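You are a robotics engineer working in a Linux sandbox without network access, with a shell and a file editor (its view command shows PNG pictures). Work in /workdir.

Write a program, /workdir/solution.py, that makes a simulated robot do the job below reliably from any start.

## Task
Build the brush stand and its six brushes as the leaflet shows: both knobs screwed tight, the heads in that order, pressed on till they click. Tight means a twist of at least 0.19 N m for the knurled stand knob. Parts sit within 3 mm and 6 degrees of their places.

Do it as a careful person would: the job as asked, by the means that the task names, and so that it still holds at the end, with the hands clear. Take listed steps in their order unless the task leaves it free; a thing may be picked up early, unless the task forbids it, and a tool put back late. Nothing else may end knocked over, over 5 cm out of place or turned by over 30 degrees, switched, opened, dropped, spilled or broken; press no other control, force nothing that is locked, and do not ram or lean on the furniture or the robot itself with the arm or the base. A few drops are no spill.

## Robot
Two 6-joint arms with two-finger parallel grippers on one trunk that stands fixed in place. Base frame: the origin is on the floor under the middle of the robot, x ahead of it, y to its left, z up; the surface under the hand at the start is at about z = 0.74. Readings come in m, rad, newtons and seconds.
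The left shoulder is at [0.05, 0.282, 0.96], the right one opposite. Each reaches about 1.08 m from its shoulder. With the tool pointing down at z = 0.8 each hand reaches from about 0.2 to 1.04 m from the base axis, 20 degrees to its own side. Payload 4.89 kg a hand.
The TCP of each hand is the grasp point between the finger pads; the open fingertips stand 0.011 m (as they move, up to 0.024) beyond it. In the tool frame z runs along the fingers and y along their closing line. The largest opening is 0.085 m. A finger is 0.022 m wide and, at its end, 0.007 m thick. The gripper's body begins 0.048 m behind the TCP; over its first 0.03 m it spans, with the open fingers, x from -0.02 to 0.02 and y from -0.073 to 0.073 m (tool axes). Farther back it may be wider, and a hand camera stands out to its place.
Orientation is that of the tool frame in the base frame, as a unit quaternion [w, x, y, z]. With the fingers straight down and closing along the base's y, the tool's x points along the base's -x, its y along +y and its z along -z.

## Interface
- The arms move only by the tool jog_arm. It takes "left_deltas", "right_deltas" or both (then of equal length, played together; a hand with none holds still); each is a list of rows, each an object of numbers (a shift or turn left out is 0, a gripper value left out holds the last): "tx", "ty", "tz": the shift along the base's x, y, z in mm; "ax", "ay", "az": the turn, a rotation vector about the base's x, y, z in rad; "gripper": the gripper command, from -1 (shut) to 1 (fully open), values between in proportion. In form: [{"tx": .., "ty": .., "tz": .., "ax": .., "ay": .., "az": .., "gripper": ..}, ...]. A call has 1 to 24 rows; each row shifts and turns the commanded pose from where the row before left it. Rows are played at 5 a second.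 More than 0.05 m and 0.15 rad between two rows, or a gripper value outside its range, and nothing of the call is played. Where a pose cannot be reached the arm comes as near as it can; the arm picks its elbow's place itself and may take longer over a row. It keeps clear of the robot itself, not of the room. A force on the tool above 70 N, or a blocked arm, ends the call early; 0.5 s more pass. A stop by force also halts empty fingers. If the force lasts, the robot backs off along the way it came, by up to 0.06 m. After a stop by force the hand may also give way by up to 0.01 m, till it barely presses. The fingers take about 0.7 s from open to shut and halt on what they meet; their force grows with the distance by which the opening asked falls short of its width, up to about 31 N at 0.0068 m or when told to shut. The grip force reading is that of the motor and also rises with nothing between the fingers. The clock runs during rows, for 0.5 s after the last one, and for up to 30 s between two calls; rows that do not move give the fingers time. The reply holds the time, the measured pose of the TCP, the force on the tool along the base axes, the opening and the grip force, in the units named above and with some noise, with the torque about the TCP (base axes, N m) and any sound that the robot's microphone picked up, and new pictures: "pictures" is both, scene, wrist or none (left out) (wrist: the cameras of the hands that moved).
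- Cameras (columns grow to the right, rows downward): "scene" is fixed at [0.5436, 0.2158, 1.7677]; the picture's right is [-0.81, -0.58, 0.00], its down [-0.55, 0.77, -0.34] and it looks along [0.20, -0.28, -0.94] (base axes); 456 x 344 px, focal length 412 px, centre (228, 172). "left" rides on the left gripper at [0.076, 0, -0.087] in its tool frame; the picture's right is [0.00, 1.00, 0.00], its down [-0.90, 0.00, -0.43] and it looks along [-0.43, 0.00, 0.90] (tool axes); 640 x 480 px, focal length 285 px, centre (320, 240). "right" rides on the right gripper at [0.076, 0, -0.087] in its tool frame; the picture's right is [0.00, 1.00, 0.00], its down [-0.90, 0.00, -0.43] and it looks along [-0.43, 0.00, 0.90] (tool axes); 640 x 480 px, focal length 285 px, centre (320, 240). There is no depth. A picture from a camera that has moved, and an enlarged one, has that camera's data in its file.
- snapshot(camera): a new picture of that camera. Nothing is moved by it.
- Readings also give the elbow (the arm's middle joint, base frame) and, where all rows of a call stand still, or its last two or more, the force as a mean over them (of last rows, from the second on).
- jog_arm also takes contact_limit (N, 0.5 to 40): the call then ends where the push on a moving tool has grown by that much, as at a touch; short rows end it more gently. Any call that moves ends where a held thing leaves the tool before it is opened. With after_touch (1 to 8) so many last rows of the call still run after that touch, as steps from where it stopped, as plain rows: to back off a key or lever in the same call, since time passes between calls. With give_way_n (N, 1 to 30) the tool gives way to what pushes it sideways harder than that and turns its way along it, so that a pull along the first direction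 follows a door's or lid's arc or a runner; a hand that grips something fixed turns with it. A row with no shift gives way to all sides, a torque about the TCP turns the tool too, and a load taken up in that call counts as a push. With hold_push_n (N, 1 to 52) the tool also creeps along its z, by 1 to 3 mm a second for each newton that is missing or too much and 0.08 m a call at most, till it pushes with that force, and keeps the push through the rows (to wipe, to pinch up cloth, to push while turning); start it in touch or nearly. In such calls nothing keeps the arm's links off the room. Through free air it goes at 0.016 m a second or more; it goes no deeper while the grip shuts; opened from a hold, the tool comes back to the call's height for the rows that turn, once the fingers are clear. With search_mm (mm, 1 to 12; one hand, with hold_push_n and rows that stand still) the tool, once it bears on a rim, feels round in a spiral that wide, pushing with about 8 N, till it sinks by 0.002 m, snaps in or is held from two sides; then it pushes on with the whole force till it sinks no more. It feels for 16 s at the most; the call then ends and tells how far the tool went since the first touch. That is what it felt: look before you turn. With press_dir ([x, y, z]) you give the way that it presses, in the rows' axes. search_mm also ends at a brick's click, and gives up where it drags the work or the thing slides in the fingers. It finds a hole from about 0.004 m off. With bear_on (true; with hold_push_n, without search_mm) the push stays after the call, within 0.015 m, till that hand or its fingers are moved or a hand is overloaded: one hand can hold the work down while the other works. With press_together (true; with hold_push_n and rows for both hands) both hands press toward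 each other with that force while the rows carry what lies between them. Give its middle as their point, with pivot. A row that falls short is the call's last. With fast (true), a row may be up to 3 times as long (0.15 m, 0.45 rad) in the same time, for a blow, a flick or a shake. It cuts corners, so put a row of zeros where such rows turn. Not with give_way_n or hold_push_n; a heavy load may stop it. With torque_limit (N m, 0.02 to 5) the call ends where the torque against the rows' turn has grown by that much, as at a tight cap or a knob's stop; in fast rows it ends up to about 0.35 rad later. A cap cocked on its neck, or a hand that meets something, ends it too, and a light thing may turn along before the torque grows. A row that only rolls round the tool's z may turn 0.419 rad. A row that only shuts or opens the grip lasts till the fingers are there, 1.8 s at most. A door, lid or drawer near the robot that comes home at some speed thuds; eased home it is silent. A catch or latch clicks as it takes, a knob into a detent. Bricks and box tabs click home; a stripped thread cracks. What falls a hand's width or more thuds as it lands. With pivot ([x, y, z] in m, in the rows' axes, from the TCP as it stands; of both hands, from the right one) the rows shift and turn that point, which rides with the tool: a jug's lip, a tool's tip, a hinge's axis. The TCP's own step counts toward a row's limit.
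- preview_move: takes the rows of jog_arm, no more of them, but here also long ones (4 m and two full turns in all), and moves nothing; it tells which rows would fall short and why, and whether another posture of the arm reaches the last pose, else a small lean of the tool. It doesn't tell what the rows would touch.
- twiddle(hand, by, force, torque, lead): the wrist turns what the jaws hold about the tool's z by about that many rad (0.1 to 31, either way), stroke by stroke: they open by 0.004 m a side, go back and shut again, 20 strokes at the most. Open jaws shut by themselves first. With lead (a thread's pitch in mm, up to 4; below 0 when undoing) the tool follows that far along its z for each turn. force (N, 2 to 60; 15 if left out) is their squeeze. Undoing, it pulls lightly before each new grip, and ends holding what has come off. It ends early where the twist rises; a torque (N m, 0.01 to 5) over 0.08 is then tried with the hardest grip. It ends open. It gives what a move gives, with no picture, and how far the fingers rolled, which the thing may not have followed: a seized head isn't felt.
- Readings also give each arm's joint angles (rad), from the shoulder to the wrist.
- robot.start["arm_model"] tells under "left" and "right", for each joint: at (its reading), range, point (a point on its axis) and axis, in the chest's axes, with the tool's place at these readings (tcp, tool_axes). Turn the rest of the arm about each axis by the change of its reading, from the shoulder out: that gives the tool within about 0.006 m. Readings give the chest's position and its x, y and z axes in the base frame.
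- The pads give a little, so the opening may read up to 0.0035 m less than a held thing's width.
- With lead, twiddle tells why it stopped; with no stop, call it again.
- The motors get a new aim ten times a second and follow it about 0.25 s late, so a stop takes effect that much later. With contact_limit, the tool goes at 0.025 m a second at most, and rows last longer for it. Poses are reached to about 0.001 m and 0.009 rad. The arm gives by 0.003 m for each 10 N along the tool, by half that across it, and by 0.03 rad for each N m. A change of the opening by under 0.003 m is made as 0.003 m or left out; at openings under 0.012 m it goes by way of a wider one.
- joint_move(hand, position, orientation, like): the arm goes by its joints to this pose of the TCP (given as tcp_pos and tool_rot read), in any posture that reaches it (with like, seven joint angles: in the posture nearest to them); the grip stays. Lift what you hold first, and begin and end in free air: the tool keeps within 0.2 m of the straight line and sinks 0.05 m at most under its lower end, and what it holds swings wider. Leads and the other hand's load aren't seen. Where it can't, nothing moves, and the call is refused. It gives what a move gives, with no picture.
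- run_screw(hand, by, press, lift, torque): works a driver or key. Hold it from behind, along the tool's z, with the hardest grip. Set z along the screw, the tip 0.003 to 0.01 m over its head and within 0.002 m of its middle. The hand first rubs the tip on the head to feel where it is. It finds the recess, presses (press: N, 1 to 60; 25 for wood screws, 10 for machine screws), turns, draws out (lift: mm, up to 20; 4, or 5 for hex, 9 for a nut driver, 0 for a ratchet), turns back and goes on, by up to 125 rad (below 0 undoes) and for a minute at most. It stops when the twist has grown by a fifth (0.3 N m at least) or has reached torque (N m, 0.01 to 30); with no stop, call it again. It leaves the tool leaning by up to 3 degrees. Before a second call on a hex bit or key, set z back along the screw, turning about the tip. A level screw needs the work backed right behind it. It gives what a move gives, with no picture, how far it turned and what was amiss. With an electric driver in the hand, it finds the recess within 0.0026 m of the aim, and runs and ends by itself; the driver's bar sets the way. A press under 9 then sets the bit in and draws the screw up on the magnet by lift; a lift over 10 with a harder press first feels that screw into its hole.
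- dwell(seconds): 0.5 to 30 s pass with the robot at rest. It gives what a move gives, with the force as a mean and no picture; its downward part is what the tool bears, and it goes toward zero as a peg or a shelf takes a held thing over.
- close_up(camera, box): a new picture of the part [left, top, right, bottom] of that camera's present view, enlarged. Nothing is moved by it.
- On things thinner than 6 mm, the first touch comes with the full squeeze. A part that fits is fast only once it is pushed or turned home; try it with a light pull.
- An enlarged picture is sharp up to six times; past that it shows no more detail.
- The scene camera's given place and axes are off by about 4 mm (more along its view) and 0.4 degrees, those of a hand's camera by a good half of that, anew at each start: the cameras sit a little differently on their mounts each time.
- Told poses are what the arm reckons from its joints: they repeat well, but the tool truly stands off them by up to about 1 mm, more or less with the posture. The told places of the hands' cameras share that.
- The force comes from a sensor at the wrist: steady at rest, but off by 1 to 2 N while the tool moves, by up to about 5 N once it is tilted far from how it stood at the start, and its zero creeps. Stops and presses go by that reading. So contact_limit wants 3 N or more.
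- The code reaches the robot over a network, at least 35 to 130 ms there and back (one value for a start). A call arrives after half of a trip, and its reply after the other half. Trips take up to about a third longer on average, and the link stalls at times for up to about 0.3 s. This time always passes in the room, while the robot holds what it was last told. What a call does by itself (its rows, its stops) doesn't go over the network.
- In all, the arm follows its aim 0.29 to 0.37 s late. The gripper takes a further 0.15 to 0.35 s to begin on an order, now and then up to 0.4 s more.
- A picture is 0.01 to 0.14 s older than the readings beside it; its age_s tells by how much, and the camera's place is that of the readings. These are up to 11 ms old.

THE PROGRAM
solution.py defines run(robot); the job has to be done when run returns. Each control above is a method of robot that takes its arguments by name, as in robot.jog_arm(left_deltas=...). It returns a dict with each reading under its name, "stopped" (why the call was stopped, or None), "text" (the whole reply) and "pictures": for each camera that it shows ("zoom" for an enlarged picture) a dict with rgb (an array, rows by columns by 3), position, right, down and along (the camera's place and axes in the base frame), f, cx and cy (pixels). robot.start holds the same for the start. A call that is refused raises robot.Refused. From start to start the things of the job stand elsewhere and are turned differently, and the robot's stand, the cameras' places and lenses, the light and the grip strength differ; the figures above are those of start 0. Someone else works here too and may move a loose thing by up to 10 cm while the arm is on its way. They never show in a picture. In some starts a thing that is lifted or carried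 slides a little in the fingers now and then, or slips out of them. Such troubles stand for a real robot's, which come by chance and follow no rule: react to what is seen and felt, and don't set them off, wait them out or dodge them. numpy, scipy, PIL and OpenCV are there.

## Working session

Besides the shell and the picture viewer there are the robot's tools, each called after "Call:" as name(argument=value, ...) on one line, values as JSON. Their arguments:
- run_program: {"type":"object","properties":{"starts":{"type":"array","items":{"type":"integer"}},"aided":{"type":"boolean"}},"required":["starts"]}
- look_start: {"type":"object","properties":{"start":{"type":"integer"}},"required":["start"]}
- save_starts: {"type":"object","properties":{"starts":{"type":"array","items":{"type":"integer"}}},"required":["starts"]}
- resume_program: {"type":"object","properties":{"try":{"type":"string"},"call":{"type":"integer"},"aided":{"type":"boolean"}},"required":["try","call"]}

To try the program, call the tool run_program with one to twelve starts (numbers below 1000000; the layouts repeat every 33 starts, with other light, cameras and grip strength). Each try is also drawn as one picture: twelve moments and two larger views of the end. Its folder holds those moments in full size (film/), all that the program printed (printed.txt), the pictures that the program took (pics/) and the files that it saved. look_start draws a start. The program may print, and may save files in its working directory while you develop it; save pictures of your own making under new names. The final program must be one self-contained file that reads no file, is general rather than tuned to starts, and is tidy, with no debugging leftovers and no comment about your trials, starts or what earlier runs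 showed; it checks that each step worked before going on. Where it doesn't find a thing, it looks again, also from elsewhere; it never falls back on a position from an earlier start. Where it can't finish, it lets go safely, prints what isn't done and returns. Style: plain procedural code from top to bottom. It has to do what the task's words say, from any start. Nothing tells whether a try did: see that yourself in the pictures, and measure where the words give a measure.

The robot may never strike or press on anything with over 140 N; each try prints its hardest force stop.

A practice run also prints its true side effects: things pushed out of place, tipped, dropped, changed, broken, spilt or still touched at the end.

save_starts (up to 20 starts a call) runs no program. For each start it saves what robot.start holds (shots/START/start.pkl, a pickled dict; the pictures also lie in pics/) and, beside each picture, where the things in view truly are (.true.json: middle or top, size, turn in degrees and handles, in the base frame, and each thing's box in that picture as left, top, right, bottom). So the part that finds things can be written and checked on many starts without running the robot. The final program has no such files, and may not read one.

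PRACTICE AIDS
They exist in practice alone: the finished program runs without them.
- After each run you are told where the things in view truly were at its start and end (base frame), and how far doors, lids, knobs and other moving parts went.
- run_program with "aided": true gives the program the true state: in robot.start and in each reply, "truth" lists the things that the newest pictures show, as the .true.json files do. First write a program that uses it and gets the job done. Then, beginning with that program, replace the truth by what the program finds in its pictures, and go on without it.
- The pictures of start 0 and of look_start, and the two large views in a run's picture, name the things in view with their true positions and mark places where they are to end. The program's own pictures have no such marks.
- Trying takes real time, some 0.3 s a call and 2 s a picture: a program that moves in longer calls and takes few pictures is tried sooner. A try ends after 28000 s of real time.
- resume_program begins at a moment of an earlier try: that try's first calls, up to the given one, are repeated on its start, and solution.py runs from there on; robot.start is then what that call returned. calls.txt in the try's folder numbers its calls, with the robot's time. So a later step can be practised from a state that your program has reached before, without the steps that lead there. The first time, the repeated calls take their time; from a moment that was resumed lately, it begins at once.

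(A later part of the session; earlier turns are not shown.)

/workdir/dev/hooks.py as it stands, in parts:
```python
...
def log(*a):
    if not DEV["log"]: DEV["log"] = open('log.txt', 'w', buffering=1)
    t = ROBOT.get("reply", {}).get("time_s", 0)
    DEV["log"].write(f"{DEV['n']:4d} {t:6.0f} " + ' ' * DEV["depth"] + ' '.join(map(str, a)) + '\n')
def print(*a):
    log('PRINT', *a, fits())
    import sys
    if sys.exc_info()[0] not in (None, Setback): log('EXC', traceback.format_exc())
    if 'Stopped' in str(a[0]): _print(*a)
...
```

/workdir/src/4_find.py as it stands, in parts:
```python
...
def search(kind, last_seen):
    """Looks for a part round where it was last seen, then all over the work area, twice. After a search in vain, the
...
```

Call:
run_program(starts=[1024,1027,1043,1050,1046,1048,1049,1051,1052,1053,1054,1055])

```text
start 1024: the program ran to its end; ended at 1739 s after 818 calls; force stops 0; side effects: none; picture: runs/050_start1024/film.png
truly, at the start (base frame, m): brush rail middle [0.921, 0.05, 0.772], turned -90.0 degrees; square stand post middle [0.886, -0.202, 0.794], turned -90.0 degrees; square stand post middle [0.886, -0.258, 0.794], turned -90.0 degrees; brush handle middle [0.766, 0.36, 0.81], turned -90.0 degrees; brush handle middle [0.766, 0.3, 0.81], turned -90.0 degrees; brush handle middle [0.826, 0.36, 0.81], turned -90.0 degrees; brush handle middle [0.826, 0.3, 0.81], turned -90.0 degrees; brush handle middle [0.886, 0.36, 0.81], turned -90.0 degrees; brush handle middle [0.886, 0.3, 0.81], turned -90.0 degrees; knurled stand knob middle [0.825, -0.293, 0.767], turned 134.0 degrees; knurled stand knob middle [0.605, -0.129, 0.753], turned -88.0 degrees; powder brush head middle [0.602, -0.016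, 0.766], turned 153.0 degrees; blusher brush head middle [0.833, 0.437, 0.752], turned 109.0 degrees; buffing brush head middle [0.64, -0.196, 0.769], turned 64.0 degrees; highlighter brush head middle [0.688, 0.359, 0.769], turned 165.0 degrees; blending brush head middle [0.728, -0.264, 0.766], turned 37.0 degrees
truly, at the end (base frame, m): brush rail middle [0.816, 0.05, 0.827], turned -90.0 degrees; square stand post middle [0.816, -0.105, 0.804], turned -92.0 degrees; brush handle middle [0.816, -0.016, 0.82], turned -118.0 degrees; brush handle middle [0.816, -0.06, 0.821], turned -110.0 degrees; brush handle middle [0.816, 0.072, 0.82], turned -90.0 degrees; brush handle middle [0.816, 0.028, 0.82], turned -90.0 degrees; brush handle middle [0.816, 0.16, 0.82], turned -90.0 degrees; brush handle middle [0.816, 0.116, 0.82], turned -99.0 degrees; knurled stand knob middle [0.816, 0.205, 0.84], turned 82.0 degrees; knurled stand knob middle [0.816, -0.105, 0.84], turned -32.0 degrees; powder brush head middle [0.816, 0.16, 0.898], turned 176.0 degrees; blusher brush head middle [0.816, 0.116, 0.894], turned 100.0 degrees; buffing brush head middle [0.816, 0.072, 0.888], turned 163.0 degrees; highlighter brush head middle [0.816, 0.028, 0.897], turned 172.0 degrees; blending brush head middle [0.816, -0.016, 0.89], turned 163.0 degrees; concealer brush head middle [0.815, -0.059, 0.886], turned -150.0 degrees

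start 1027: the program ran to its end; ended at 1611 s after 771 calls; force stops 0; side effects: none; picture: runs/050_start1027/film.png
truly, at the start (base frame, m): brush rail middle [0.921, -0.05, 0.772], turned -90.0 degrees; square stand post middle [0.886, -0.302, 0.794], turned -90.0 degrees; square stand post middle [0.886, -0.358, 0.794], turned -90.0 degrees; brush handle middle [0.766, 0.26, 0.81], turned -90.0 degrees; brush handle middle [0.766, 0.2, 0.81], turned -90.0 degrees; brush handle middle [0.826, 0.26, 0.81], turned -90.0 degrees; brush handle middle [0.826, 0.2, 0.81], turned -90.0 degrees; brush handle middle [0.886, 0.26, 0.81], turned -90.0 degrees; brush handle middle [0.886, 0.2, 0.81], turned -90.0 degrees; knurled stand knob middle [0.743, -0.199, 0.767], turned 119.0 degrees; knurled stand knob middle [0.825, -0.383, 0.767], turned 45.0 degrees; powder brush head middle [0.667, -0.306, 0.773], turned 128.0 degrees; blusher brush head middle [0.599, -0.078, 0.763], turned -155.0 degrees; buffing brush head middle [0.857, -0.486, 0.751], turned -158.0 degrees; highlighter brush head middle [0.632, 0.157, 0.769], turned 172.0 degrees; blending brush head middle [0.767, -0.385, 0.766], turned -177.0 degrees
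truly, at the end (base frame, m): brush rail middle [0.816, -0.05, 0.827], turned -90.0 degrees; square stand post middle [0.816, -0.205, 0.804], turned -92.0 degrees; brush handle middle [0.816, -0.116, 0.82], turned -113.0 degrees; brush handle middle [0.816, -0.16, 0.82], turned -95.0 degrees; brush handle middle [0.816, -0.028, 0.82], turned -93.0 degrees; brush handle middle [0.816, -0.072, 0.82], turned -86.0 degrees; brush handle middle [0.816, 0.06, 0.82], turned -92.0 degrees; brush handle middle [0.816, 0.016, 0.82], turned -89.0 degrees; knurled stand knob middle [0.816, -0.205, 0.84], turned 101.0 degrees; knurled stand knob middle [0.816, 0.105, 0.84], turned -51.0 degrees; powder brush head middle [0.817, 0.06, 0.898], turned -154.0 degrees; blusher brush head middle [0.816, 0.016, 0.895], turned -137.0 degrees; buffing brush head middle [0.816, -0.028, 0.889], turned -91.0 degrees; highlighter brush head middle [0.816, -0.072, 0.897], turned 165.0 degrees; blending brush head middle [0.815, -0.116, 0.89], turned 53.0 degrees; concealer brush head middle [0.816, -0.16, 0.886], turned 174.0 degrees

start 1043: the program ran to its end; ended at 1524 s after 721 calls; force stops 0; side effects: none; picture: runs/050_start1043/film.png
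truly, at the start (base frame, m): brush rail middle [0.921, 0.1, 0.772], turned -90.0 degrees; square stand post middle [0.886, -0.152, 0.794], turned -90.0 degrees; square stand post middle [0.886, -0.208, 0.794], turned -90.0 degrees; brush handle middle [0.766, 0.41, 0.81], turned -90.0 degrees; brush handle middle [0.766, 0.35, 0.81], turned -90.0 degrees; brush handle middle [0.826, 0.41, 0.81], turned -90.0 degrees; brush handle middle [0.826, 0.35, 0.81], turned -90.0 degrees; brush handle middle [0.886, 0.41, 0.81], turned -90.0 degrees; brush handle middle [0.886, 0.35, 0.81], turned -90.0 degrees; knurled stand knob middle [0.833, -0.168, 0.767], turned -151.0 degrees; knurled stand knob middle [0.716, -0.237, 0.767], turned -159.0 degrees; powder brush head middle [0.641, 0.339, 0.773], turned -110.0 degrees; blusher brush head middle [0.912, 0.313, 0.77], turned 41.0 degrees; buffing brush head middle [0.798, -0.388, 0.752], turned 115.0 degrees; highlighter brush head middle [0.643, 0.399, 0.769], turned -26.0 degrees; blending brush head middle [0.771, -0.216, 0.766], turned 17.0 degrees
truly, at the end (base frame, m): brush rail middle [0.816, 0.1, 0.827], turned -90.0 degrees; square stand post middle [0.816, -0.055, 0.804], turned -92.0 degrees; brush handle middle [0.816, 0.034, 0.82], turned -129.0 degrees; brush handle middle [0.816, -0.01, 0.82], turned -122.0 degrees; brush handle middle [0.816, 0.122, 0.82], turned -85.0 degrees; brush handle middle [0.816, 0.078, 0.82], turned -93.0 degrees; brush handle middle [0.816, 0.21, 0.82], turned -87.0 degrees; brush handle middle [0.816, 0.166, 0.82], turned -90.0 degrees; knurled stand knob middle [0.816, 0.255, 0.84], turned 143.0 degrees; knurled stand knob middle [0.816, -0.055, 0.84], turned -175.0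 degrees; powder brush head middle [0.816, 0.21, 0.898], turned 162.0 degrees; blusher brush head middle [0.816, 0.166, 0.895], turned -155.0 degrees; buffing brush head middle [0.816, 0.122, 0.888], turned -36.0 degrees; highlighter brush head middle [0.816, 0.078, 0.897], turned 163.0 degrees; blending brush head middle [0.816, 0.034, 0.89], turned 179.0 degrees; concealer brush head middle [0.815, -0.009, 0.886], turned 27.0 degrees

start 1050: the program ran to its end; ended at 1592 s after 771 calls; force stops 0; side effects: none; picture: runs/050_start1050/film.png
truly, at the start (base frame, m): brush rail middle [0.921, 0.1, 0.772], turned -90.0 degrees; square stand post middle [0.886, -0.152, 0.794], turned -90.0 degrees; square stand post middle [0.886, -0.208, 0.794], turned -90.0 degrees; brush handle middle [0.766, 0.41, 0.81], turned -90.0 degrees; brush handle middle [0.766, 0.35, 0.81], turned -90.0 degrees; brush handle middle [0.826, 0.41, 0.81], turned -90.0 degrees; brush handle middle [0.826, 0.35, 0.81], turned -90.0 degrees; brush handle middle [0.886, 0.41, 0.81], turned -90.0 degrees; brush handle middle [0.886, 0.35, 0.81], turned -90.0 degrees; knurled stand knob middle [0.714, 0.153, 0.767], turned -81.0 degrees; knurled stand knob middle [0.678, -0.057, 0.767], turned -10.0 degrees; powder brush head middle [0.755, -0.14, 0.772], turned -1.0 degrees; blusher brush head middle [0.764, 0.454, 0.77], turned 153.0 degrees; buffing brush head middle [0.594, -0.057, 0.76], turned 158.0 degrees; highlighter brush head middle [0.643, 0.04, 0.769], turned 92.0 degrees; blending brush head middle [0.913, -0.241, 0.766], turned 82.0 degrees
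truly, at the end (base frame, m): brush rail middle [0.816, 0.099, 0.827], turned -90.0 degrees; square stand post middle [0.816, -0.055, 0.804], turned -92.0 degrees; brush handle middle [0.816, 0.034, 0.82], turned -133.0 degrees; brush handle middle [0.816, -0.01, 0.82], turned -117.0 degrees; brush handle middle [0.816, 0.122, 0.82], turned -90.0 degrees; brush handle middle [0.816, 0.078, 0.82], turned -94.0 degrees; brush handle middle [0.816, 0.21, 0.82], turned -99.0 degrees; brush handle middle [0.816, 0.166, 0.82], turned -94.0 degrees; knurled stand knob middle [0.816, 0.255, 0.84], turned -101.0 degrees; knurled stand knob middle [0.816, -0.055, 0.84], turned -12.0 degrees; powder brush head middle [0.817, 0.209, 0.898], turned 149.0 degrees; blusher brush head middle [0.816, 0.166, 0.894], turned 174.0 degrees; buffing brush head middle [0.816, 0.122, 0.888], turned 165.0 degrees; highlighter brush head middle [0.816, 0.078, 0.896], turned -123.0 degrees; blending brush head middle [0.816, 0.033, 0.89], turned -162.0 degrees; concealer brush head middle [0.816, -0.01, 0.886], turned -169.0 degrees

start 1046: the program ran to its end; ended at 1546 s after 744 calls; force stops 0; side effects: none; picture: runs/050_start1046/film.png
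truly, at the start (base frame, m): brush rail middle [0.921, -0.1, 0.772], turned -90.0 degrees; square stand post middle [0.886, -0.352, 0.794], turned -90.0 degrees; square stand post middle [0.886, -0.408, 0.794], turned -90.0 degrees; brush handle middle [0.766, 0.21, 0.81], turned -90.0 degrees; brush handle middle [0.766, 0.15, 0.81], turned -90.0 degrees; brush handle middle [0.826, 0.21, 0.81], turned -90.0 degrees; brush handle middle [0.826, 0.15, 0.81], turned -90.0 degrees; brush handle middle [0.886, 0.21, 0.81], turned -90.0 degrees; brush handle middle [0.886, 0.15, 0.81], turned -90.0 degrees; knurled stand knob middle [0.73, -0.37, 0.767], turned 32.0 degrees; knurled stand knob middle [0.618, -0.176, 0.767], turned 161.0 degrees; powder brush head middle [0.629, -0.042, 0.772], turned -39.0 degrees; blusher brush head middle [0.837, 0.378, 0.752], turned -67.0 degrees; buffing brush head middle [0.777, -0.336, 0.769], turned 119.0 degrees; highlighter brush head middle [0.715, -0.226, 0.769], turned -7.0 degrees; blending brush head middle [0.638, 0.019, 0.766], turned 69.0 degrees
truly, at the end (base frame, m): brush rail middle [0.816, -0.1, 0.827], turned -90.0 degrees; square stand post middle [0.816, -0.255, 0.804], turned -93.0 degrees; brush handle middle [0.816, -0.166, 0.82], turned -100.0 degrees; brush handle middle [0.816, -0.21, 0.82], turned -89.0 degrees; brush handle middle [0.816, -0.078, 0.82], turned -86.0 degrees; brush handle middle [0.816, -0.122, 0.82], turned -86.0 degrees; brush handle middle [0.816, 0.01, 0.82], turned -83.0 degrees; brush handle middle [0.816, -0.034, 0.82], turned -91.0 degrees; knurled stand knob middle [0.816, -0.255, 0.84], turned 15.0 degrees; knurled stand knob middle [0.816, 0.055, 0.84], turned 144.0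 degrees; powder brush head middle [0.816, 0.01, 0.898], turned 175.0 degrees; blusher brush head middle [0.816, -0.034, 0.894], turned -47.0 degrees; buffing brush head middle [0.816, -0.078, 0.888], turned 169.0 degrees; highlighter brush head middle [0.816, -0.122, 0.897], turned -166.0 degrees; blending brush head middle [0.816, -0.166, 0.89], turned -173.0 degrees; concealer brush head middle [0.816, -0.21, 0.886], turned 179.0 degrees

start 1048: the program ran to its end; ended at 1659 s after 794 calls; force stops 0; side effects: none; picture: runs/050_start1048/film.png
truly, at the start (base frame, m): brush rail middle [0.921, -0.1, 0.772], turned -90.0 degrees; square stand post middle [0.886, -0.352, 0.794], turned -90.0 degrees; square stand post middle [0.886, -0.408, 0.794], turned -90.0 degrees; brush handle middle [0.766, 0.21, 0.81], turned -90.0 degrees; brush handle middle [0.766, 0.15, 0.81], turned -90.0 degrees; brush handle middle [0.826, 0.21, 0.81], turned -90.0 degrees; brush handle middle [0.826, 0.15, 0.81], turned -90.0 degrees; brush handle middle [0.886, 0.21, 0.81], turned -90.0 degrees; brush handle middle [0.886, 0.15, 0.81], turned -90.0 degrees; knurled stand knob middle [0.707, -0.138, 0.767], turned 6.0 degrees; knurled stand knob middle [0.658, -0.282, 0.767], turned 28.0 degrees; powder brush head middle [0.7, -0.43, 0.773], turned -81.0 degrees; blusher brush head middle [0.694, 0.151, 0.77], turned -61.0 degrees; buffing brush head middle [0.633, -0.049, 0.77], turned -67.0 degrees; highlighter brush head middle [0.582, -0.302, 0.751], turned -33.0 degrees; blending brush head middle [0.637, -0.092, 0.766], turned 44.0 degrees
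truly, at the end (base frame, m): brush rail middle [0.816, -0.101, 0.827], turned -90.0 degrees; square stand post middle [0.816, -0.255, 0.804], turned -92.0 degrees; brush handle middle [0.816, -0.166, 0.82], turned -94.0 degrees; brush handle middle [0.816, -0.21, 0.82], turned -94.0 degrees; brush handle middle [0.816, -0.078, 0.82], turned -87.0 degrees; brush handle middle [0.816, -0.122, 0.82], turned -89.0 degrees; brush handle middle [0.816, 0.01, 0.82], turned -88.0 degrees; brush handle middle [0.816, -0.034, 0.82], turned -92.0 degrees; knurled stand knob middle [0.816, -0.255, 0.84], turned -14.0 degrees; knurled stand knob middle [0.816, 0.055, 0.84], turned 8.0 degrees; powder brush head middle [0.816, 0.01, 0.898], turned 163.0 degrees; blusher brush head middle [0.816, -0.034, 0.895], turned -178.0 degrees; buffing brush head middle [0.816, -0.078, 0.888], turned -165.0 degrees; highlighter brush head middle [0.816, -0.122, 0.896], turned 20.0 degrees; blending brush head middle [0.816, -0.166, 0.89], turned 169.0 degrees; concealer brush head middle [0.816, -0.21, 0.885], turned -170.0 degrees

start 1049: the program ran to its end; ended at 1783 s after 881 calls; force stops 0; side effects: none; picture: runs/050_start1049/film.png
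truly, at the start (base frame, m): brush rail middle [0.921, 0.0, 0.772], turned -90.0 degrees; square stand post middle [0.886, -0.252, 0.794], turned -90.0 degrees; square stand post middle [0.886, -0.308, 0.794], turned -90.0 degrees; brush handle middle [0.766, 0.31, 0.81], turned -90.0 degrees; brush handle middle [0.766, 0.25, 0.81], turned -90.0 degrees; brush handle middle [0.826, 0.31, 0.81], turned -90.0 degrees; brush handle middle [0.826, 0.25, 0.81], turned -90.0 degrees; brush handle middle [0.886, 0.31, 0.81], turned -90.0 degrees; brush handle middle [0.886, 0.25, 0.81], turned -90.0 degrees; knurled stand knob middle [0.69, -0.27, 0.767], turned 119.0 degrees; knurled stand knob middle [0.936, -0.244, 0.767], turned 119.0 degrees; powder brush head middle [0.672, 0.282, 0.773], turned 114.0 degrees; blusher brush head middle [1.011, 0.391, 0.752], turned -154.0 degrees; buffing brush head middle [0.933, -0.359, 0.768], turned -35.0 degrees; highlighter brush head middle [0.822, -0.217, 0.769], turned -104.0 degrees; blending brush head middle [0.651, -0.021, 0.766], turned 48.0 degrees
truly, at the end (base frame, m): brush rail middle [0.816, 0.0, 0.827], turned -90.0 degrees; square stand post middle [0.816, -0.155, 0.804], turned -92.0 degrees; brush handle middle [0.816, -0.066, 0.82], turned -114.0 degrees; brush handle middle [0.816, -0.11, 0.82], turned -106.0 degrees; brush handle middle [0.816, 0.022, 0.82], turned -90.0 degrees; brush handle middle [0.816, -0.022, 0.82], turned -89.0 degrees; brush handle middle [0.816, 0.11, 0.82], turned -94.0 degrees; brush handle middle [0.816, 0.066, 0.82], turned -89.0 degrees; knurled stand knob middle [0.816, -0.155, 0.84], turned 97.0 degrees; knurled stand knob middle [0.816, 0.155, 0.84], turned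 29.0 degrees; powder brush head middle [0.816, 0.11, 0.898], turned 163.0 degrees; blusher brush head middle [0.816, 0.066, 0.894], turned -144.0 degrees; buffing brush head middle [0.816, 0.022, 0.888], turned -170.0 degrees; highlighter brush head middle [0.816, -0.022, 0.897], turned -161.0 degrees; blending brush head middle [0.816, -0.066, 0.89], turned 179.0 degrees; concealer brush head middle [0.816, -0.11, 0.886], turned 174.0 degrees

start 1051: the program ran to its end; ended at 1645 s after 813 calls; force stops 0; side effects: none; picture: runs/050_start1051/film.png
truly, at the start (base frame, m): brush rail middle [0.921, 0.0, 0.772], turned -90.0 degrees; square stand post middle [0.886, -0.252, 0.794], turned -90.0 degrees; square stand post middle [0.886, -0.308, 0.794], turned -90.0 degrees; brush handle middle [0.766, 0.31, 0.81], turned -90.0 degrees; brush handle middle [0.766, 0.25, 0.81], turned -90.0 degrees; brush handle middle [0.826, 0.31, 0.81], turned -90.0 degrees; brush handle middle [0.826, 0.25, 0.81], turned -90.0 degrees; brush handle middle [0.886, 0.31, 0.81], turned -90.0 degrees; brush handle middle [0.886, 0.25, 0.81], turned -90.0 degrees; knurled stand knob middle [0.713, 0.01, 0.767], turned 83.0 degrees; knurled stand knob middle [0.692, -0.32, 0.767], turned 96.0 degrees; powder brush head middle [0.668, -0.2, 0.772], turned 151.0 degrees; blusher brush head middle [0.875, 0.451, 0.752], turned 41.0 degrees; buffing brush head middle [0.807, -0.417, 0.751], turned -57.0 degrees; highlighter brush head middle [0.628, 0.026, 0.769], turned 117.0 degrees; blending brush head middle [0.644, -0.251, 0.766], turned 172.0 degrees
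truly, at the end (base frame, m): brush rail middle [0.816, 0.0, 0.827], turned -90.0 degrees; square stand post middle [0.816, 0.155, 0.804], turned -93.0 degrees; square stand post middle [0.816, -0.155, 0.804], turned -92.0 degrees; brush handle middle [0.816, -0.066, 0.82], turned -112.0 degrees; brush handle middle [0.816, -0.11, 0.82], turned -103.0 degrees; brush handle middle [0.816, -0.022, 0.82], turned -95.0 degrees; brush handle middle [0.816, 0.11, 0.82], turned -95.0 degrees; brush handle middle [0.816, 0.066, 0.82], turned -94.0 degrees; knurled stand knob middle [0.816, -0.155, 0.84], turned 66.0 degrees; knurled stand knob middle [0.816, 0.155, 0.84], turned 82.0 degrees; powder brush head middle [0.816, 0.11, 0.898], turned -137.0 degrees; blusher brush head middle [0.816, 0.066, 0.895], turned -54.0 degrees; buffing brush head middle [0.816, 0.022, 0.889], turned -55.0 degrees; highlighter brush head middle [0.816, -0.022, 0.897], turned -163.0 degrees; blending brush head middle [0.816, -0.066, 0.89], turned 166.0 degrees; concealer brush head middle [0.816, -0.11, 0.886], turned -56.0 degrees

start 1052: the program ran to its end; ended at 1675 s after 776 calls; force stops 0; side effects: none; picture: runs/050_start1052/film.png
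truly, at the start (base frame, m): brush rail middle [0.921, -0.1, 0.772], turned -90.0 degrees; square stand post middle [0.886, -0.352, 0.794], turned -90.0 degrees; square stand post middle [0.886, -0.408, 0.794], turned -90.0 degrees; brush handle middle [0.766, 0.21, 0.81], turned -90.0 degrees; brush handle middle [0.766, 0.15, 0.81], turned -90.0 degrees; brush handle middle [0.826, 0.21, 0.81], turned -90.0 degrees; brush handle middle [0.826, 0.15, 0.81], turned -90.0 degrees; brush handle middle [0.886, 0.21, 0.81], turned -90.0 degrees; brush handle middle [0.886, 0.15, 0.81], turned -90.0 degrees; knurled stand knob middle [0.631, -0.297, 0.767], turned -71.0 degrees; knurled stand knob middle [0.926, -0.489, 0.753], turned -2.0 degrees; powder brush head middle [0.638, 0.014, 0.773], turned 108.0 degrees; blusher brush head middle [0.64, -0.164, 0.77], turned -27.0 degrees; buffing brush head middle [0.798, -0.365, 0.769], turned -24.0 degrees; highlighter brush head middle [0.706, 0.037, 0.769], turned -64.0 degrees; blending brush head middle [0.651, -0.241, 0.766], turned 69.0 degrees
truly, at the end (base frame, m): brush rail middle [0.816, -0.101, 0.827], turned -90.0 degrees; square stand post middle [0.816, 0.055, 0.804], turned -93.0 degrees; square stand post middle [0.816, -0.255, 0.804], turned -92.0 degrees; brush handle middle [0.816, -0.166, 0.82], turned -92.0 degrees; brush handle middle [0.816, -0.21, 0.82], turned -90.0 degrees; brush handle middle [0.816, -0.078, 0.82], turned -96.0 degrees; brush handle middle [0.816, -0.122, 0.82], turned -85.0 degrees; brush handle middle [0.816, 0.01, 0.82], turned -96.0 degrees; brush handle middle [0.816, -0.034, 0.82], turned -85.0 degrees; knurled stand knob middle [0.816, -0.255, 0.84], turned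 -84.0 degrees; knurled stand knob middle [0.816, 0.055, 0.84], turned -41.0 degrees; powder brush head middle [0.817, 0.01, 0.898], turned -178.0 degrees; blusher brush head middle [0.816, -0.034, 0.895], turned 173.0 degrees; buffing brush head middle [0.817, -0.078, 0.889], turned -176.0 degrees; highlighter brush head middle [0.816, -0.122, 0.896], turned -15.0 degrees; blending brush head middle [0.817, -0.166, 0.89], turned 172.0 degrees

start 1053: the program ran to its end; ended at 1532 s after 718 calls; force stops 0; side effects: none; picture: runs/050_start1053/film.png
truly, at the start (base frame, m): brush rail middle [0.921, -0.1, 0.772], turned -90.0 degrees; square stand post middle [0.886, -0.352, 0.794], turned -90.0 degrees; square stand post middle [0.886, -0.408, 0.794], turned -90.0 degrees; brush handle middle [0.766, 0.21, 0.81], turned -90.0 degrees; brush handle middle [0.766, 0.15, 0.81], turned -90.0 degrees; brush handle middle [0.826, 0.21, 0.81], turned -90.0 degrees; brush handle middle [0.826, 0.15, 0.81], turned -90.0 degrees; brush handle middle [0.886, 0.21, 0.81], turned -90.0 degrees; brush handle middle [0.886, 0.15, 0.81], turned -90.0 degrees; knurled stand knob middle [0.69, -0.243, 0.767], turned -71.0 degrees; knurled stand knob middle [0.874, -0.456, 0.767], turned 35.0 degrees; powder brush head middle [0.722, 0.121, 0.773], turned 118.0 degrees; blusher brush head middle [0.919, 0.288, 0.762], turned 57.0 degrees; buffing brush head middle [0.7, -0.445, 0.769], turned -97.0 degrees; highlighter brush head middle [0.632, -0.18, 0.768], turned 98.0 degrees; blending brush head middle [0.718, -0.176, 0.766], turned -1.0 degrees
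truly, at the end (base frame, m): brush rail middle [0.816, -0.1, 0.827], turned -90.0 degrees; square stand post middle [0.816, -0.255, 0.804], turned -92.0 degrees; brush handle middle [0.816, -0.166, 0.82], turned -100.0 degrees; brush handle middle [0.816, -0.21, 0.82], turned -92.0 degrees; brush handle middle [0.816, -0.078, 0.82], turned -93.0 degrees; brush handle middle [0.816, -0.122, 0.82], turned -93.0 degrees; brush handle middle [0.816, 0.01, 0.82], turned -90.0 degrees; brush handle middle [0.816, -0.034, 0.82], turned -94.0 degrees; knurled stand knob middle [0.816, -0.255, 0.84], turned -91.0 degrees; knurled stand knob middle [0.816, 0.055, 0.84], turned 14.0 degrees; powder brush head middle [0.817, 0.01, 0.898], turned -164.0 degrees; blusher brush head middle [0.816, -0.034, 0.894], turned -171.0 degrees; buffing brush head middle [0.816, -0.078, 0.889], turned -176.0 degrees; highlighter brush head middle [0.816, -0.121, 0.897], turned 171.0 degrees; blending brush head middle [0.816, -0.165, 0.89], turned 168.0 degrees; concealer brush head middle [0.816, -0.21, 0.886], turned -176.0 degrees

start 1054: the program ran to its end; ended at 1772 s after 808 calls; force stops 0; side effects: none; picture: runs/050_start1054/film.png
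truly, at the start (base frame, m): brush rail middle [0.921, 0.0, 0.772], turned -90.0 degrees; square stand post middle [0.886, -0.252, 0.794], turned -90.0 degrees; square stand post middle [0.886, -0.308, 0.794], turned -90.0 degrees; brush handle middle [0.766, 0.31, 0.81], turned -90.0 degrees; brush handle middle [0.766, 0.25, 0.81], turned -90.0 degrees; brush handle middle [0.826, 0.31, 0.81], turned -90.0 degrees; brush handle middle [0.826, 0.25, 0.81], turned -90.0 degrees; brush handle middle [0.886, 0.31, 0.81], turned -90.0 degrees; brush handle middle [0.886, 0.25, 0.81], turned -90.0 degrees; knurled stand knob middle [0.928, -0.245, 0.767], turned -168.0 degrees; knurled stand knob middle [0.601, -0.213, 0.749], turned -172.0 degrees; powder brush head middle [0.72, -0.264, 0.773], turned -8.0 degrees; blusher brush head middle [0.639, -0.077, 0.77], turned -51.0 degrees; buffing brush head middle [0.844, -0.23, 0.769], turned -110.0 degrees; highlighter brush head middle [0.932, 0.207, 0.769], turned 23.0 degrees; blending brush head middle [0.668, 0.176, 0.766], turned -49.0 degrees
truly, at the end (base frame, m): brush rail middle [0.816, 0.0, 0.827], turned -90.0 degrees; square stand post middle [0.816, -0.155, 0.804], turned -92.0 degrees; brush handle middle [0.816, -0.066, 0.82], turned -117.0 degrees; brush handle middle [0.816, -0.11, 0.82], turned -104.0 degrees; brush handle middle [0.816, 0.022, 0.82], turned -86.0 degrees; brush handle middle [0.816, -0.022, 0.82], turned -93.0 degrees; brush handle middle [0.816, 0.11, 0.82], turned -89.0 degrees; brush handle middle [0.816, 0.066, 0.82], turned -91.0 degrees; knurled stand knob middle [0.816, 0.155, 0.84], turned 125.0 degrees; knurled stand knob middle [0.816, -0.155, 0.84], turned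 174.0 degrees; powder brush head middle [0.816, 0.11, 0.898], turned 172.0 degrees; blusher brush head middle [0.816, 0.066, 0.894], turned -178.0 degrees; buffing brush head middle [0.816, 0.022, 0.889], turned 163.0 degrees; highlighter brush head middle [0.816, -0.022, 0.897], turned -164.0 degrees; blending brush head middle [0.817, -0.066, 0.89], turned -170.0 degrees; concealer brush head middle [0.816, -0.109, 0.886], turned 170.0 degrees

start 1055: the program ran to its end; ended at 1561 s after 741 calls; force stops 0; side effects: none; picture: runs/050_start1055/film.png
truly, at the start (base frame, m): brush rail middle [0.921, 0.0, 0.772], turned -90.0 degrees; square stand post middle [0.886, -0.252, 0.794], turned -90.0 degrees; square stand post middle [0.886, -0.308, 0.794], turned -90.0 degrees; brush handle middle [0.766, 0.31, 0.81], turned -90.0 degrees; brush handle middle [0.766, 0.25, 0.81], turned -90.0 degrees; brush handle middle [0.826, 0.31, 0.81], turned -90.0 degrees; brush handle middle [0.826, 0.25, 0.81], turned -90.0 degrees; brush handle middle [0.886, 0.31, 0.81], turned -90.0 degrees; brush handle middle [0.886, 0.25, 0.81], turned -90.0 degrees; knurled stand knob middle [0.868, -0.39, 0.753], turned -9.0 degrees; knurled stand knob middle [0.842, -0.28, 0.767], turned 167.0 degrees; powder brush head middle [0.623, 0.053, 0.771], turned 167.0 degrees; blusher brush head middle [0.849, 0.425, 0.752], turned -107.0 degrees; buffing brush head middle [0.763, -0.42, 0.751], turned 60.0 degrees; highlighter brush head middle [0.734, -0.051, 0.769], turned 100.0 degrees; blending brush head middle [0.712, 0.198, 0.766], turned 41.0 degrees
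truly, at the end (base frame, m): brush rail middle [0.816, 0.0, 0.827], turned -90.0 degrees; square stand post middle [0.816, 0.155, 0.804], turned -93.0 degrees; square stand post middle [0.816, -0.155, 0.804], turned -92.0 degrees; brush handle middle [0.816, -0.066, 0.82], turned -116.0 degrees; brush handle middle [0.816, -0.11, 0.82], turned -106.0 degrees; brush handle middle [0.816, 0.022, 0.82], turned -85.0 degrees; brush handle middle [0.816, -0.022, 0.82], turned -94.0 degrees; brush handle middle [0.816, 0.11, 0.82], turned -94.0 degrees; brush handle middle [0.816, 0.066, 0.82], turned -93.0 degrees; knurled stand knob middle [0.816, 0.155, 0.84], turned -31.0 degrees; knurled stand knob middle [0.816, -0.155, 0.84], turned 146.0 degrees; powder brush head middle [0.817, 0.11, 0.898], turned -176.0 degrees; blusher brush head middle [0.816, 0.066, 0.894], turned 140.0 degrees; highlighter brush head middle [0.816, -0.022, 0.896], turned -162.0 degrees; blending brush head middle [0.816, -0.066, 0.889], turned -179.0 degrees; concealer brush head middle [0.816, -0.11, 0.886], turned 171.0 degrees
```

```bash
cd /workdir; cp solution.py dev/solution_050.py; for d in runs/050_*; do echo "== $d $(tail -1 $d/log.txt | cut -c1-30) $(cat $d/printed.txt | wc -l)"; grep "PRINT\|get_at\|square_up\|press_home\|EXC\|SHORT\|thud\|crack" $d/log.txt | cut -c1-150; done; grep -h "inspect.*concealer" runs/050_start1052/log.txt | tail -1;  grep -h "inspect.*buffing" runs/050_start1055/log.txt | tail -1
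```

```text
== runs/050_start1024  818   1738 END 0
 136    152 get_at powder head
 252    372  get_at knob
 318    650  get_at knob
 598   1312  get_at blusher head
 764   1615  get_at concealer head
== runs/050_start1027  771   1611 END 0
 111    128 get_at blusher head
 264    558  get_at knob
 670   1435 PRINT Setback: the blending head seems to have moved 0.00[-0. -0. -0.]0.0
 682   1449 PRINT Setback: the blending head was not where it had been 
== runs/050_start1043  721   1524 END 0
 252    530  get_at knob
== runs/050_start1046  744   1546 END 0
 221    298 PRINT Setback: the knob seems to have moved 0.00[-0. -0. -0.]0.0
 237    310 PRINT Setback: the knob was not where it had been 
== runs/050_start1048  794   1659 END 0
 113    126 get_at highlighter head
 610   1326  get_at buffing head
 743   1567  get_at concealer head
== runs/050_start1049  881   1783 END 0
 257    335 PRINT Setback: the post did not go in 
 382    723  get_at knob
 667   1387  get_at blusher head
 758   1558  get_at highlighter head
== runs/050_start1050  771   1592 END 0
  98    112 get_at buffing head
 528   1156  get_at blusher head
 637   1349 PRINT Setback: the highlighter head does not seem to sit well in the fingers 
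 687   1441  get_at blending head
== runs/050_start1051  813   1645 END 0
 266    543  get_at knob
 517   1138  get_at powder head
 746   1542 PRINT Setback: the concealer head seems to have moved 0.00[-0.1  0.   0. ]0.0
 774   1564 PRINT Setback: the concealer head was not where it had been 
== runs/050_start1052  776   1675 END 0
 257    532  get_at knob
 704   1535  get_at concealer head
 706   1544 PRINT Setback: the concealer head seems to have moved 0.00[-0. -0. -0.]0.0
 720   1559 PRINT Setback: the concealer head was not where it had been 
 724   1570  get_at concealer head
== runs/050_start1053  718   1532 END 0
 669   1440  get_at concealer head
== runs/050_start1054  808   1772 END 0
 250    546  get_at knob
 595   1356  get_at buffing head
 673   1511 PRINT Setback: the highlighter head does not seem to sit well in the fingers 
 694   1558 PRINT Setback: the highlighter head does not seem to sit well in the fingers 
== runs/050_start1055  741   1561 END 0
 248    521  get_at knob
 608   1299  get_at highlighter head
 695   1467  get_at concealer head
 775   1671  inspect -> left concealer head True 0.87 [  -0.2 -109.7   85.6] h-102 l1.2 
 604   1291  inspect -> right buffing head True 0.82 [-0.1 22.3 84.9] h-40 l1.0 
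```

```bash
cd /workdir; awk '$1>=95 && $1<=300' runs/050_start1049/log.txt | cut -c1-165 | head -75; grep -h "buffing" runs/0*_start{1043,1010,53,20}/log.txt 2>/dev/null | grep "part\|inspect" | cut -c1-120
```

```text
  96    114  inspect -> right post True 0.92 [  70.  -251.8  -19.4] h-104 l0.3 
  96    114  plan_fitting -> ['right'] right cost0.2 tcp[-8.8 -0.  45.8] tilt45 held16.0 w30 
 101    124  grasp -> 0.91[0.4 0.1 0. ]0.1 open16.0 tool[  61.6 -252.1   26.3] z[ 70.4   1.8 -71. ] y[ -1.7 100.    0.8] 
 103    126  grip  0.97[ 0.  -0.  -0.5]0.2 
 105    130  grip  0.94[-0.   0.1 -1.6]0.0 
 109    139  side post ['0.52', '0.52'] [ 0.  -0.  -0.8] swing-5.2
 114    146  press -> [ -0.6 155.3  -8.5] h-134 l0.4 F[-6.2 -2.7 12.3] open16.0 
 123    159  inspect -> right post True 0.87 [ -0.9 155.3  -9.5] h-25 l0.3 
 123    159 fit -> True 
 123    159 fit post y-155 ======
 127    167  inspect -> right post True 0.90 [  70.  -307.8  -19.4] h-55 l0.3 
 127    167  plan_fitting -> ['right'] right cost0.2 tcp[-6. -0. 43.] tilt45 held16.0 w30 
 132    175  grasp -> 0.91[-0.  -0.1 -0. ]0.1 open16.0 tool[  64.8 -308.2   23.1] z[ 70.2   1.6 -71.2] y[ -1.6 100.    0.7] 
 134    176  grip  0.97[ 0. -0.  0.]0.1 
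 136    179  grip  0.95[0.  0.1 0. ]0.0 
 140    189  side post ['0.77', '0.78'] [-2.7 -0.  -0.1] swing2.6
 146    197  press -> [  -0.1 -155.3   -0.5] h169 l0.6 F[ 0.2 -0.8 10.3] open16.0 
 148    198  grip  0.93[0.  0.1 0.7]0.0 
 152    207  side post ['0.77', '0.79'] [-1.4 -0.   0.3] swing1.3
 157    215  press -> [  -0.  -154.9   -0.4] h-178 l0.8 F[-0.3 -1.2  9.5] open16.0 
 159    216  grip  0.93[ 0.  -0.  -0.7]0.0 
 162    221  press -> [   2.  -154.9   -0.1] h-167 l0.6 F[ 0.1 -0.7  9.8] open16.0 
 164    222  grip  0.88[ 0.   0.3 -0.2]0.0 
 167    227  press -> [   1.3 -154.6    0.1] h-176 l0.3 F[-2.6 -3.2  9.9] open16.0 
 169    228  grip  0.91[ 0.  -0.2  0. ]0.0 
 173    234  press -> [  -1.1 -153.3    0.7] h-120 l0.8 F[-0.1 -0.5 10.5] open16.0 
 175    234  grip  0.91[ 0.  -0.1 -0.2]0.0 
 178    239  press -> [  -0.9 -155.3   -0.3] h-174 l0.8 F[-0.3 -0.6  9.5] open16.0 
 180    240  grip  0.86[ 0.  -0.1 -0.8]0.0 
 184    246  press -> [  -0.7 -155.7   -0.4] h170 l0.4 F[-1.   0.7 10.3] open16.0 
 186    247  grip  0.89[ 0.   0.  -0.7]0.1 
 189    252  press -> [   0.9 -155.5   -0. ] h-138 l0.4 F[-2.2  1.5 11.1] open16.0 
 191    253  grip  0.89[ 0.  -0.1 -0.4]0.1 
 195    262  side post ['0.77', '0.81'] [-3.3  0.  -0.2] swing3.4
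 200    270  press -> [   0.1 -155.    -0.7] h-170 l0.8 F[ 0.  -0.2 10.4] open16.0 
 202    271  grip  0.86[ 0.  -0.   1.9]0.1 
 206    277  press -> [   2.8 -155.    -0.5] h172 l0.6 F[-0.4 -0.6 11.8] open16.0 
 208    278  grip  0.86[-0.   0.5  1.8]0.0 
 211    282  press -> [   2.8 -152.9    0.1] h-165 l0.5 F[ 0.  -0.2  9.5] open16.0 
 213    284  grip  0.85[ 0.  -0.1  2.2]0.0 
 216    288  press -> [   1.2 -152.5    0.1] h-140 l0.5 F[ 0.9 -0.5  9.9] open16.0 
 218    289  grip  0.85[-0.   0.2  1.6]0.0 
 221    294  press -> [  -0.7 -151.8    0.1] h-156 l0.4 F[ 0.3 -0.9 10.4] open16.0 
 223    295  grip  0.84[-0.   0.1  2. ]0.1 
 227    301  press -> [  -2.3 -153.4    0.1] h-150 l0.5 F[ 0.4 -0.3 10.6] open16.0 
 229    302  grip  0.81[ 0.   0.  -0.1]0.0 
 233    308  press -> [  -2.6 -154.8   -1.2] h-178 l0.8 F[-0.7 -0.5 10.1] open16.0 
 235    309  grip  0.85[0.  0.2 1.7]0.1 
 239    315  press -> [  -2.3 -156.8    0.3] h-177 l0.6 F[ 0.3 -0.6 10.5] open16.0 
 241    316  grip  0.86[ 0.  -0.2  1.6]0.0 
 244    321  press -> [  -0.4 -157.5    0. ] h174 l0.7 F[ 0.5 -0.8 10.2] open16.0 
 246    322  grip  0.85[0.  0.2 2. ]0.1 
 250    327  press -> [   0.7 -157.4    0.3] h-145 l0.5 F[ 0.2 -0.2  9.8] open16.0 
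 252    328  grip  0.86[ 0.  -0.1  2. ]0.0 
 256    334  press -> [   2.2 -155.4   -0.7] h-153 l0.6 F[-1.   1.6  9.9] open16.0 
 257    335 PRINT Setback: the post did not go in 
 257    335 recover 
 260    339   grip  0.82[ 0.  -0.   0.1]0.0 
 264    350   side post ['0.84', '0.84'] [ 8.   0.1 -1.6] swing-7.9
 268    358   press -> [  70.2 -307.4  -19.9] h-163 l0.4 F[-0.6 -0.6 11.2] open16.0 
 271    362  set_down -> post [  70.2 -307.4  -19.9] h-163 l0.4 for [  70.  -307.8  -19.4] h-55 l0.3 
 271    362 fit post y-155 ======
 275    368  inspect -> right post True 0.89 [  69.9 -307.3  -19.6] h-55 l0.2 
 275    368  plan_fitting -> ['right'] right cost0.2 tcp[-6.  0. 43.] tilt45 held16.0 w30 
 280    377  grasp -> 0.90[ 0.4 -0.   0. ]0.0 open16.0 tool[  64.  -308.    23.9] z[ 70.3   2.  -71.1] y[ -2.6 100.    0.3] 
 282    379  grip  0.97[ 0.   0.1 -0.3]0.0 
 284    382  grip  0.91[0.  0.2 0. ]0.0 
 288    391  side post ['0.80', '0.80'] [ 0.1  0.  -0.2] swing0.3
 292    399  press -> [  -0.  -155.    -9.9] h-179 l0.4 F[ 0.  -0.6 10.1] open16.0 
 299    408  inspect -> right post True 0.89 [  -0.7 -154.4   -9.4] h-38 l0.4 
 299    408 fit -> True 
 299    408 fit rail y0 ======
 100    110   part buffing head 0.90 [   7.2 -482.9  -30.7] h-165 l83.5
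 571   1251  inspect -> right buffing head True 0.87 [   6.6 -482.   -29.9] h-166 l82.4 
 606   1311  inspect -> right buffing head True 0.82 [-0.2 22.2 85.2] h23 l0.5 
  85    105   part buffing head 0.88 [   7.3 -482.5  -30.6] h-164 l83.9
 578   1314  inspect -> right buffing head True 0.88 [   6.1 -481.4  -29.4] h-166 l82.5 
 610   1374  inspect -> right buffing head True 0.78 [-0.1 21.8 85.5] h162 l1.3 
 103    102   part buffing head 0.91 [   7.  -482.9  -30.9] h-166 l82.4
 108    117   part buffing head 0.91 [   7.  -482.6  -31. ] h-166 l82.6
 576   1227  inspect -> right buffing head True 0.88 [   6.6 -481.8  -29.8] h-166 l82.1 
 609   1286  inspect -> right buffing head True 0.85 [-0.5 21.7 85.3] h-113 l0.2 
```

```bash
cd /workdir; cat > /tmp/side.py <<'E'
import re,glob,numpy as np,sys
kind=sys.argv[1]
rows=[]
for f in sorted(glob.glob('runs/04[2457]_*/log.txt')+glob.glob('runs/05*/log.txt')):
    cur=None
    for l in open(f):
        if '======' in l:
            if cur and cur['sides']: rows.append(cur)
            cur=dict(run=f.split('/')[1],call=int(l.split()[0]),head=l.split('fit ')[1].split(' ==')[0],sides=[],press=0,changed=0) if ('fit '+kind in l or kind=='head' and ' head y' in l) else None
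        elif cur is not None:
            m=re.search(r"side .* \[.*'([\d.]+)'\] \[(.*?)\] swing(-?[\d.]+)",l)
            if m: cur['sides'].append((float(m[1]),np.array(m[2].split(),float),float(m[3])))
            if ' press ->' in l: cur['press']+=1
            if 'CHANGED' in l: cur['changed']+=1
    if cur and cur['sides']: rows.append(cur)
print(len(rows),'presses',np.bincount([r['press'] for r in rows]))
s=np.array([[r['sides'][0][0],*r['sides'][0][1],r['sides'][0][2]] for r in rows]); print(np.percentile(s,[1,10,25,50,75,90,99],axis=0).round(2))
for r in rows:
    if r['press']>int(sys.argv[2]) or abs(r['sides'][0][2])>float(sys.argv[3]): print(r['run'],r['call'],r['head'],'n',r['press'],'ch',r['changed'],[(a,*b[[0,2]].tolist(),c) for a,b,c in r['sides'][:3]])
E
python3 /tmp/side.py post 2 2.5
```

```text
111 presses [ 0 97  6  0  1  3  2  1  0  0  0  0  0  0  0  0  0  0  0  0  1]
[[  0.43  -1.59  -0.8   -2.72 -21.99]
 [  0.49  -0.6   -0.4   -1.1   -6.  ]
 [  0.68  -0.3    0.    -0.5   -5.35]
 [  0.78   0.3    0.    -0.1   -0.1 ]
 [  0.83   0.6   -0.     0.4    0.1 ]
 [  0.87   1.     0.     1.1    0.3 ]
 [  1.     9.33  -0.     1.59   1.38]]
042_start341 101 post y155 n 1 ch 1 [(0.96, 7.0, -2.0, -17.5)]
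042_start342 99 post y155 n 1 ch 0 [(0.78, 1.5, 1.4, -10.5)]
042_start347 119 post y155 n 1 ch 0 [(0.48, 1.5, -0.1, -5.7)]
042_start353 92 post y155 n 1 ch 0 [(0.55, 0.9, -0.5, -5.6)]
042_start355 121 post y155 n 1 ch 0 [(0.54, 0.6, -0.1, -5.8)]
042_start357 96 post y155 n 1 ch 1 [(0.85, 8.7, -5.0, -16.1)]
042_start358 103 post y155 n 1 ch 0 [(0.53, 0.5, 1.2, -6.0)]
042_start359 114 post y155 n 7 ch 0 [(0.72, 1.2, -1.2, 0.1), (0.72, 0.1, 0.3, -0.1)]
042_start360 107 post y155 n 1 ch 0 [(0.47, 0.5, -0.0, -5.6)]
044_start357 93 post y155 n 1 ch 1 [(1.0, 0.8, 0.1, -3.9)]
044_start361 119 post y155 n 1 ch 0 [(0.49, 0.5, 1.7, -7.0)]
044_start37 143 post y155 n 1 ch 0 [(0.51, 0.6, 1.3, -5.8)]
044_start402 96 post y155 n 1 ch 1 [(0.88, 9.4, -2.8, -19.2)]
044_start416 87 post y155 n 1 ch 0 [(0.57, 0.2, 0.6, -7.4)]
045_start662 105 post y155 n 1 ch 0 [(0.54, 0.9, -0.4, -5.0)]
045_start667 119 post y155 n 1 ch 0 [(0.49, 0.9, 0.8, -6.0)]
045_start668 109 post y155 n 1 ch 0 [(0.57, 0.6, -1.5, -5.9)]
045_start670 100 post y155 n 1 ch 0 [(0.47, 0.8, 1.6, -5.9)]
045_start670 128 post y-155 n 6 ch 0 [(0.79, -0.8, -0.4, 0.4), (0.81, -0.9, 0.3, 1.0)]
045_start675 120 post y-155 n 6 ch 0 [(0.79, -1.4, 0.2, 0.8), (0.78, -0.6, 0.1, 0.3)]
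045_start681 104 post y155 n 1 ch 0 [(0.5, 1.1, -0.6, -5.8)]
047_start1002 90 post y155 n 1 ch 0 [(0.49, 1.0, -0.5, -5.6)]
047_start1007 102 post y155 n 1 ch 0 [(0.47, 0.2, -0.9, -5.7)]
047_start1008 155 post y-155 n 1 ch 1 [(1.0, 6.5, -1.2, -22.3)]
047_start1010 85 post y155 n 1 ch 0 [(0.49, 0.5, -0.6, -5.6)]
047_start1010 115 post y-155 n 1 ch 1 [(0.98, 9.4, -2.0, -23.1)]
047_start991 130 post y-155 n 5 ch 0 [(0.76, -1.1, 0.9, 0.7), (0.7, -0.5, 0.2, 0.4)]
047_start999 99 post y155 n 1 ch 0 [(0.5, 0.6, 1.1, -6.0)]
050_start1027 127 post y155 n 1 ch 0 [(0.46, 0.3, 1.1, -5.5)]
050_start1046 123 post y155 n 1 ch 0 [(0.43, 0.5, 0.2, -5.6)]
050_start1049 92 post y155 n 1 ch 0 [(0.52, 0.0, -0.8, -5.2)]
050_start1049 123 post y-155 n 20 ch 0 [(0.78, -2.7, -0.1, 2.6), (0.79, -1.4, 0.3, 1.3), (0.81, -3.3, -0.2, 3.4)]
050_start1051 94 post y155 n 5 ch 0 [(0.48, 0.6, 1.1, -7.7), (1.0, -0.5, -0.2, 2.6)]
050_start1052 92 post y155 n 1 ch 0 [(0.41, 1.2, 1.5, -7.0)]
050_start1052 122 post y-155 n 5 ch 0 [(0.75, -1.6, 0.3, 1.4), (0.83, 0.9, 0.1, -0.9)]
050_start1053 124 post y-155 n 4 ch 0 [(0.78, -0.8, 1.0, 0.3), (0.78, 0.1, -0.3, 0.1)]
050_start1054 108 post y155 n 1 ch 0 [(0.54, 1.1, 0.2, -5.8)]
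050_start1055 99 post y155 n 1 ch 0 [(0.52, 0.3, 1.4, -7.3)]
```

```bash
cd /workdir; sed -n 1,60p tools/ev.py; grep -n "side post" runs/050_start1049/log.txt runs/050_start1054/log.txt runs/050_start1053/log.txt runs/050_start1024/log.txt| cut -c1-120
```

```text
import sys,glob,pickle,os
exec(open('/workdir/tools/off.py').read())
def events(run):
    f=open(f'/workdir/runs/{run}/events.pk','rb'); out=[]
    while True:
        try: out.append(pickle.load(f))
        except Exception: return out
class Run:
    def __init__(s,run):
        if not os.path.exists(f'/workdir/runs/{run}'): run=os.path.basename(sorted(glob.glob(f'/workdir/runs/{run}*'))[-1])
        s.run=run; s.E=events(run); s.meta={e[1]:e for e in s.E if e[0]=='pic'}; s.ref=[e for e in s.E if e[0]=='refine']; s.use()
        fs=sorted((f for f in glob.glob(f'/workdir/runs/{run}/pics/*.png') if not os.path.basename(f).startswith('000')),key=lambda f:int(os.path.basename(f).split('_')[0])); s.files=dict(zip(sorted(s.meta)[::-1],fs[::-1])); assert len(fs)>=len(s.meta),(len(fs),len(s.meta))
    def use(s):
        c=[e for e in s.E if e[0]=='cal'][-1]; STAND.update(c[1]); MOUNT.update(c[2]); WHITE.update(c[3])
    def pic(s,n):
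        f=[s.files[n]]
        p={'holding':any(e[1]=='look_at_grip' and n in e[6] for e in s.ref)}|s.meta[n][2]; p['raw']=cv2.imread(f[0])[:,:,::-1].astype(np.float32); p['n']=n; p['tool']=s.meta[n][3]; return develop(p)
    def state(s,n):
        e=[e for e in s.E if e[0]=='state' and e[1]<=n][-1]; P,S,M,W,H,c=pickle.loads(e[2]); PARTS[:]=P; return e[1:2]+e[3:]
    def show(s,n,which=-1,before=False):
        p=s.pic(n); R=[e for e in s.ref if n in e[6]]
        items=[(R[which][2],R[which][3 if before else 4])] if R else []
        im=draw(p,items); cv2.putText(im,f"{n} {R[which][1][:7]} {R[which][5]:.2f}" if R else str(n),(5,25),0,0.8,(0,0,255),2); return im
def dway(w):
    if not w: return None
    g = inverse(w["grip"]); return f"{w['hand']} cost{w['cost']:.1f} tcp{g[:3,3]} tilt{np.degrees(np.arccos(np.clip(-g[2,2],-1,1))):.0f} held{w['held']:.1f} w{w['width']:.0f} {w['place'][:3,3] if 'place' in w else ''}"
def why(hand,part,fitting,top=12,depth=3.5):
    boxes=obstacles(others(part)); rows=[]
    for cost,crossing,held in crossings(part['kind'],fitting):
        pose=part['pose']@crossing; pose=shifted(pose,(depth-fingertip(held))*pose[:3,2])
        if pose[2,2]<-0.4 and abs(pose[2,1])<0.6:
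            P=body_points(hand,pose,held+6); H=np.where(distances(P,boxes)<=1.5,P[:,2:]-boxes[:,5],999); i,j=np.unravel_index(H.argmin(),H.shape)
            rows.append((min(reachable(hand,pose,45)/5,H.min()),f"reach{reachable(hand,pose,45):.0f} room{H.min():.1f} z{pose[:3,2]} y{pose[:3,1]} at{crossing[:3,3]} held{held:.0f} pt{moved(inverse(pose),P[i])} box{boxes[j]}"))
    for r in sorted(rows,key=lambda r:-r[0])[:top]: print(r[1])
if __name__=='__main__':
    r=Run(sys.argv[1]); ims=[]
    for a in sys.argv[4:]:
        n,*m=a.split(':'); m=m[0] if m else ''
        ims.append(cv2.cvtColor(r.pic(int(n))['raw'].astype(np.uint8),cv2.COLOR_RGB2BGR) if m=='r' else r.show(int(n),int(m.strip('b') or -1),m.endswith('b')))
    mont(ims,int(sys.argv[2]),float(sys.argv[3]))
runs/050_start1049/log.txt:17: 109    139  side post ['0.52', '0.52'] [ 0.  -0.  -0.8] swing-5.2
runs/050_start1049/log.txt:27: 140    189  side post ['0.77', '0.78'] [-2.7 -0.  -0.1] swing2.6
runs/050_start1049/log.txt:30: 152    207  side post ['0.77', '0.79'] [-1.4 -0.   0.3] swing1.3
runs/050_start1049/log.txt:45: 195    262  side post ['0.77', '0.81'] [-3.3  0.  -0.2] swing3.4
runs/050_start1049/log.txt:70: 264    350   side post ['0.84', '0.84'] [ 8.   0.1 -1.6] swing-7.9
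runs/050_start1049/log.txt:79: 288    391  side post ['0.80', '0.80'] [ 0.1  0.  -0.2] swing0.3
runs/050_start1054/log.txt:17: 125    158  side post ['0.54', '0.54'] [1.1 0.  0.2] swing-5.8
runs/050_start1054/log.txt:27: 155    206  side post ['0.79', '0.79'] [-0.2  0.  -0.7] swing0.3
runs/050_start1053/log.txt:17: 112    144  side post ['0.67', '0.67'] [-0.6 -0.   1.2] swing0.2
runs/050_start1053/log.txt:27: 141    192  side post ['0.79', '0.78'] [-0.8 -0.   1. ] swing0.3
runs/050_start1053/log.txt:30: 152    211  side post ['0.78', '0.78'] [ 0.1  0.  -0.3] swing0.1
runs/050_start1024/log.txt:26: 171    228  side post ['0.48', '0.74'] [ 0.7  0.  -0.2] swing0.3
runs/050_start1024/log.txt:36: 201    276  side post ['0.86', '0.86'] [ 0.3 -0.  -0.3] swing0.1
```

```bash
cd /workdir; python3 tools/ev.py 050_start1049 3 0.9 107 138 193 107:r 138:r 193:r 2>&1 | tail -3
```

```text
    f=[s.files[n]]
       ~~~~~~~^^^
KeyError: 107
```

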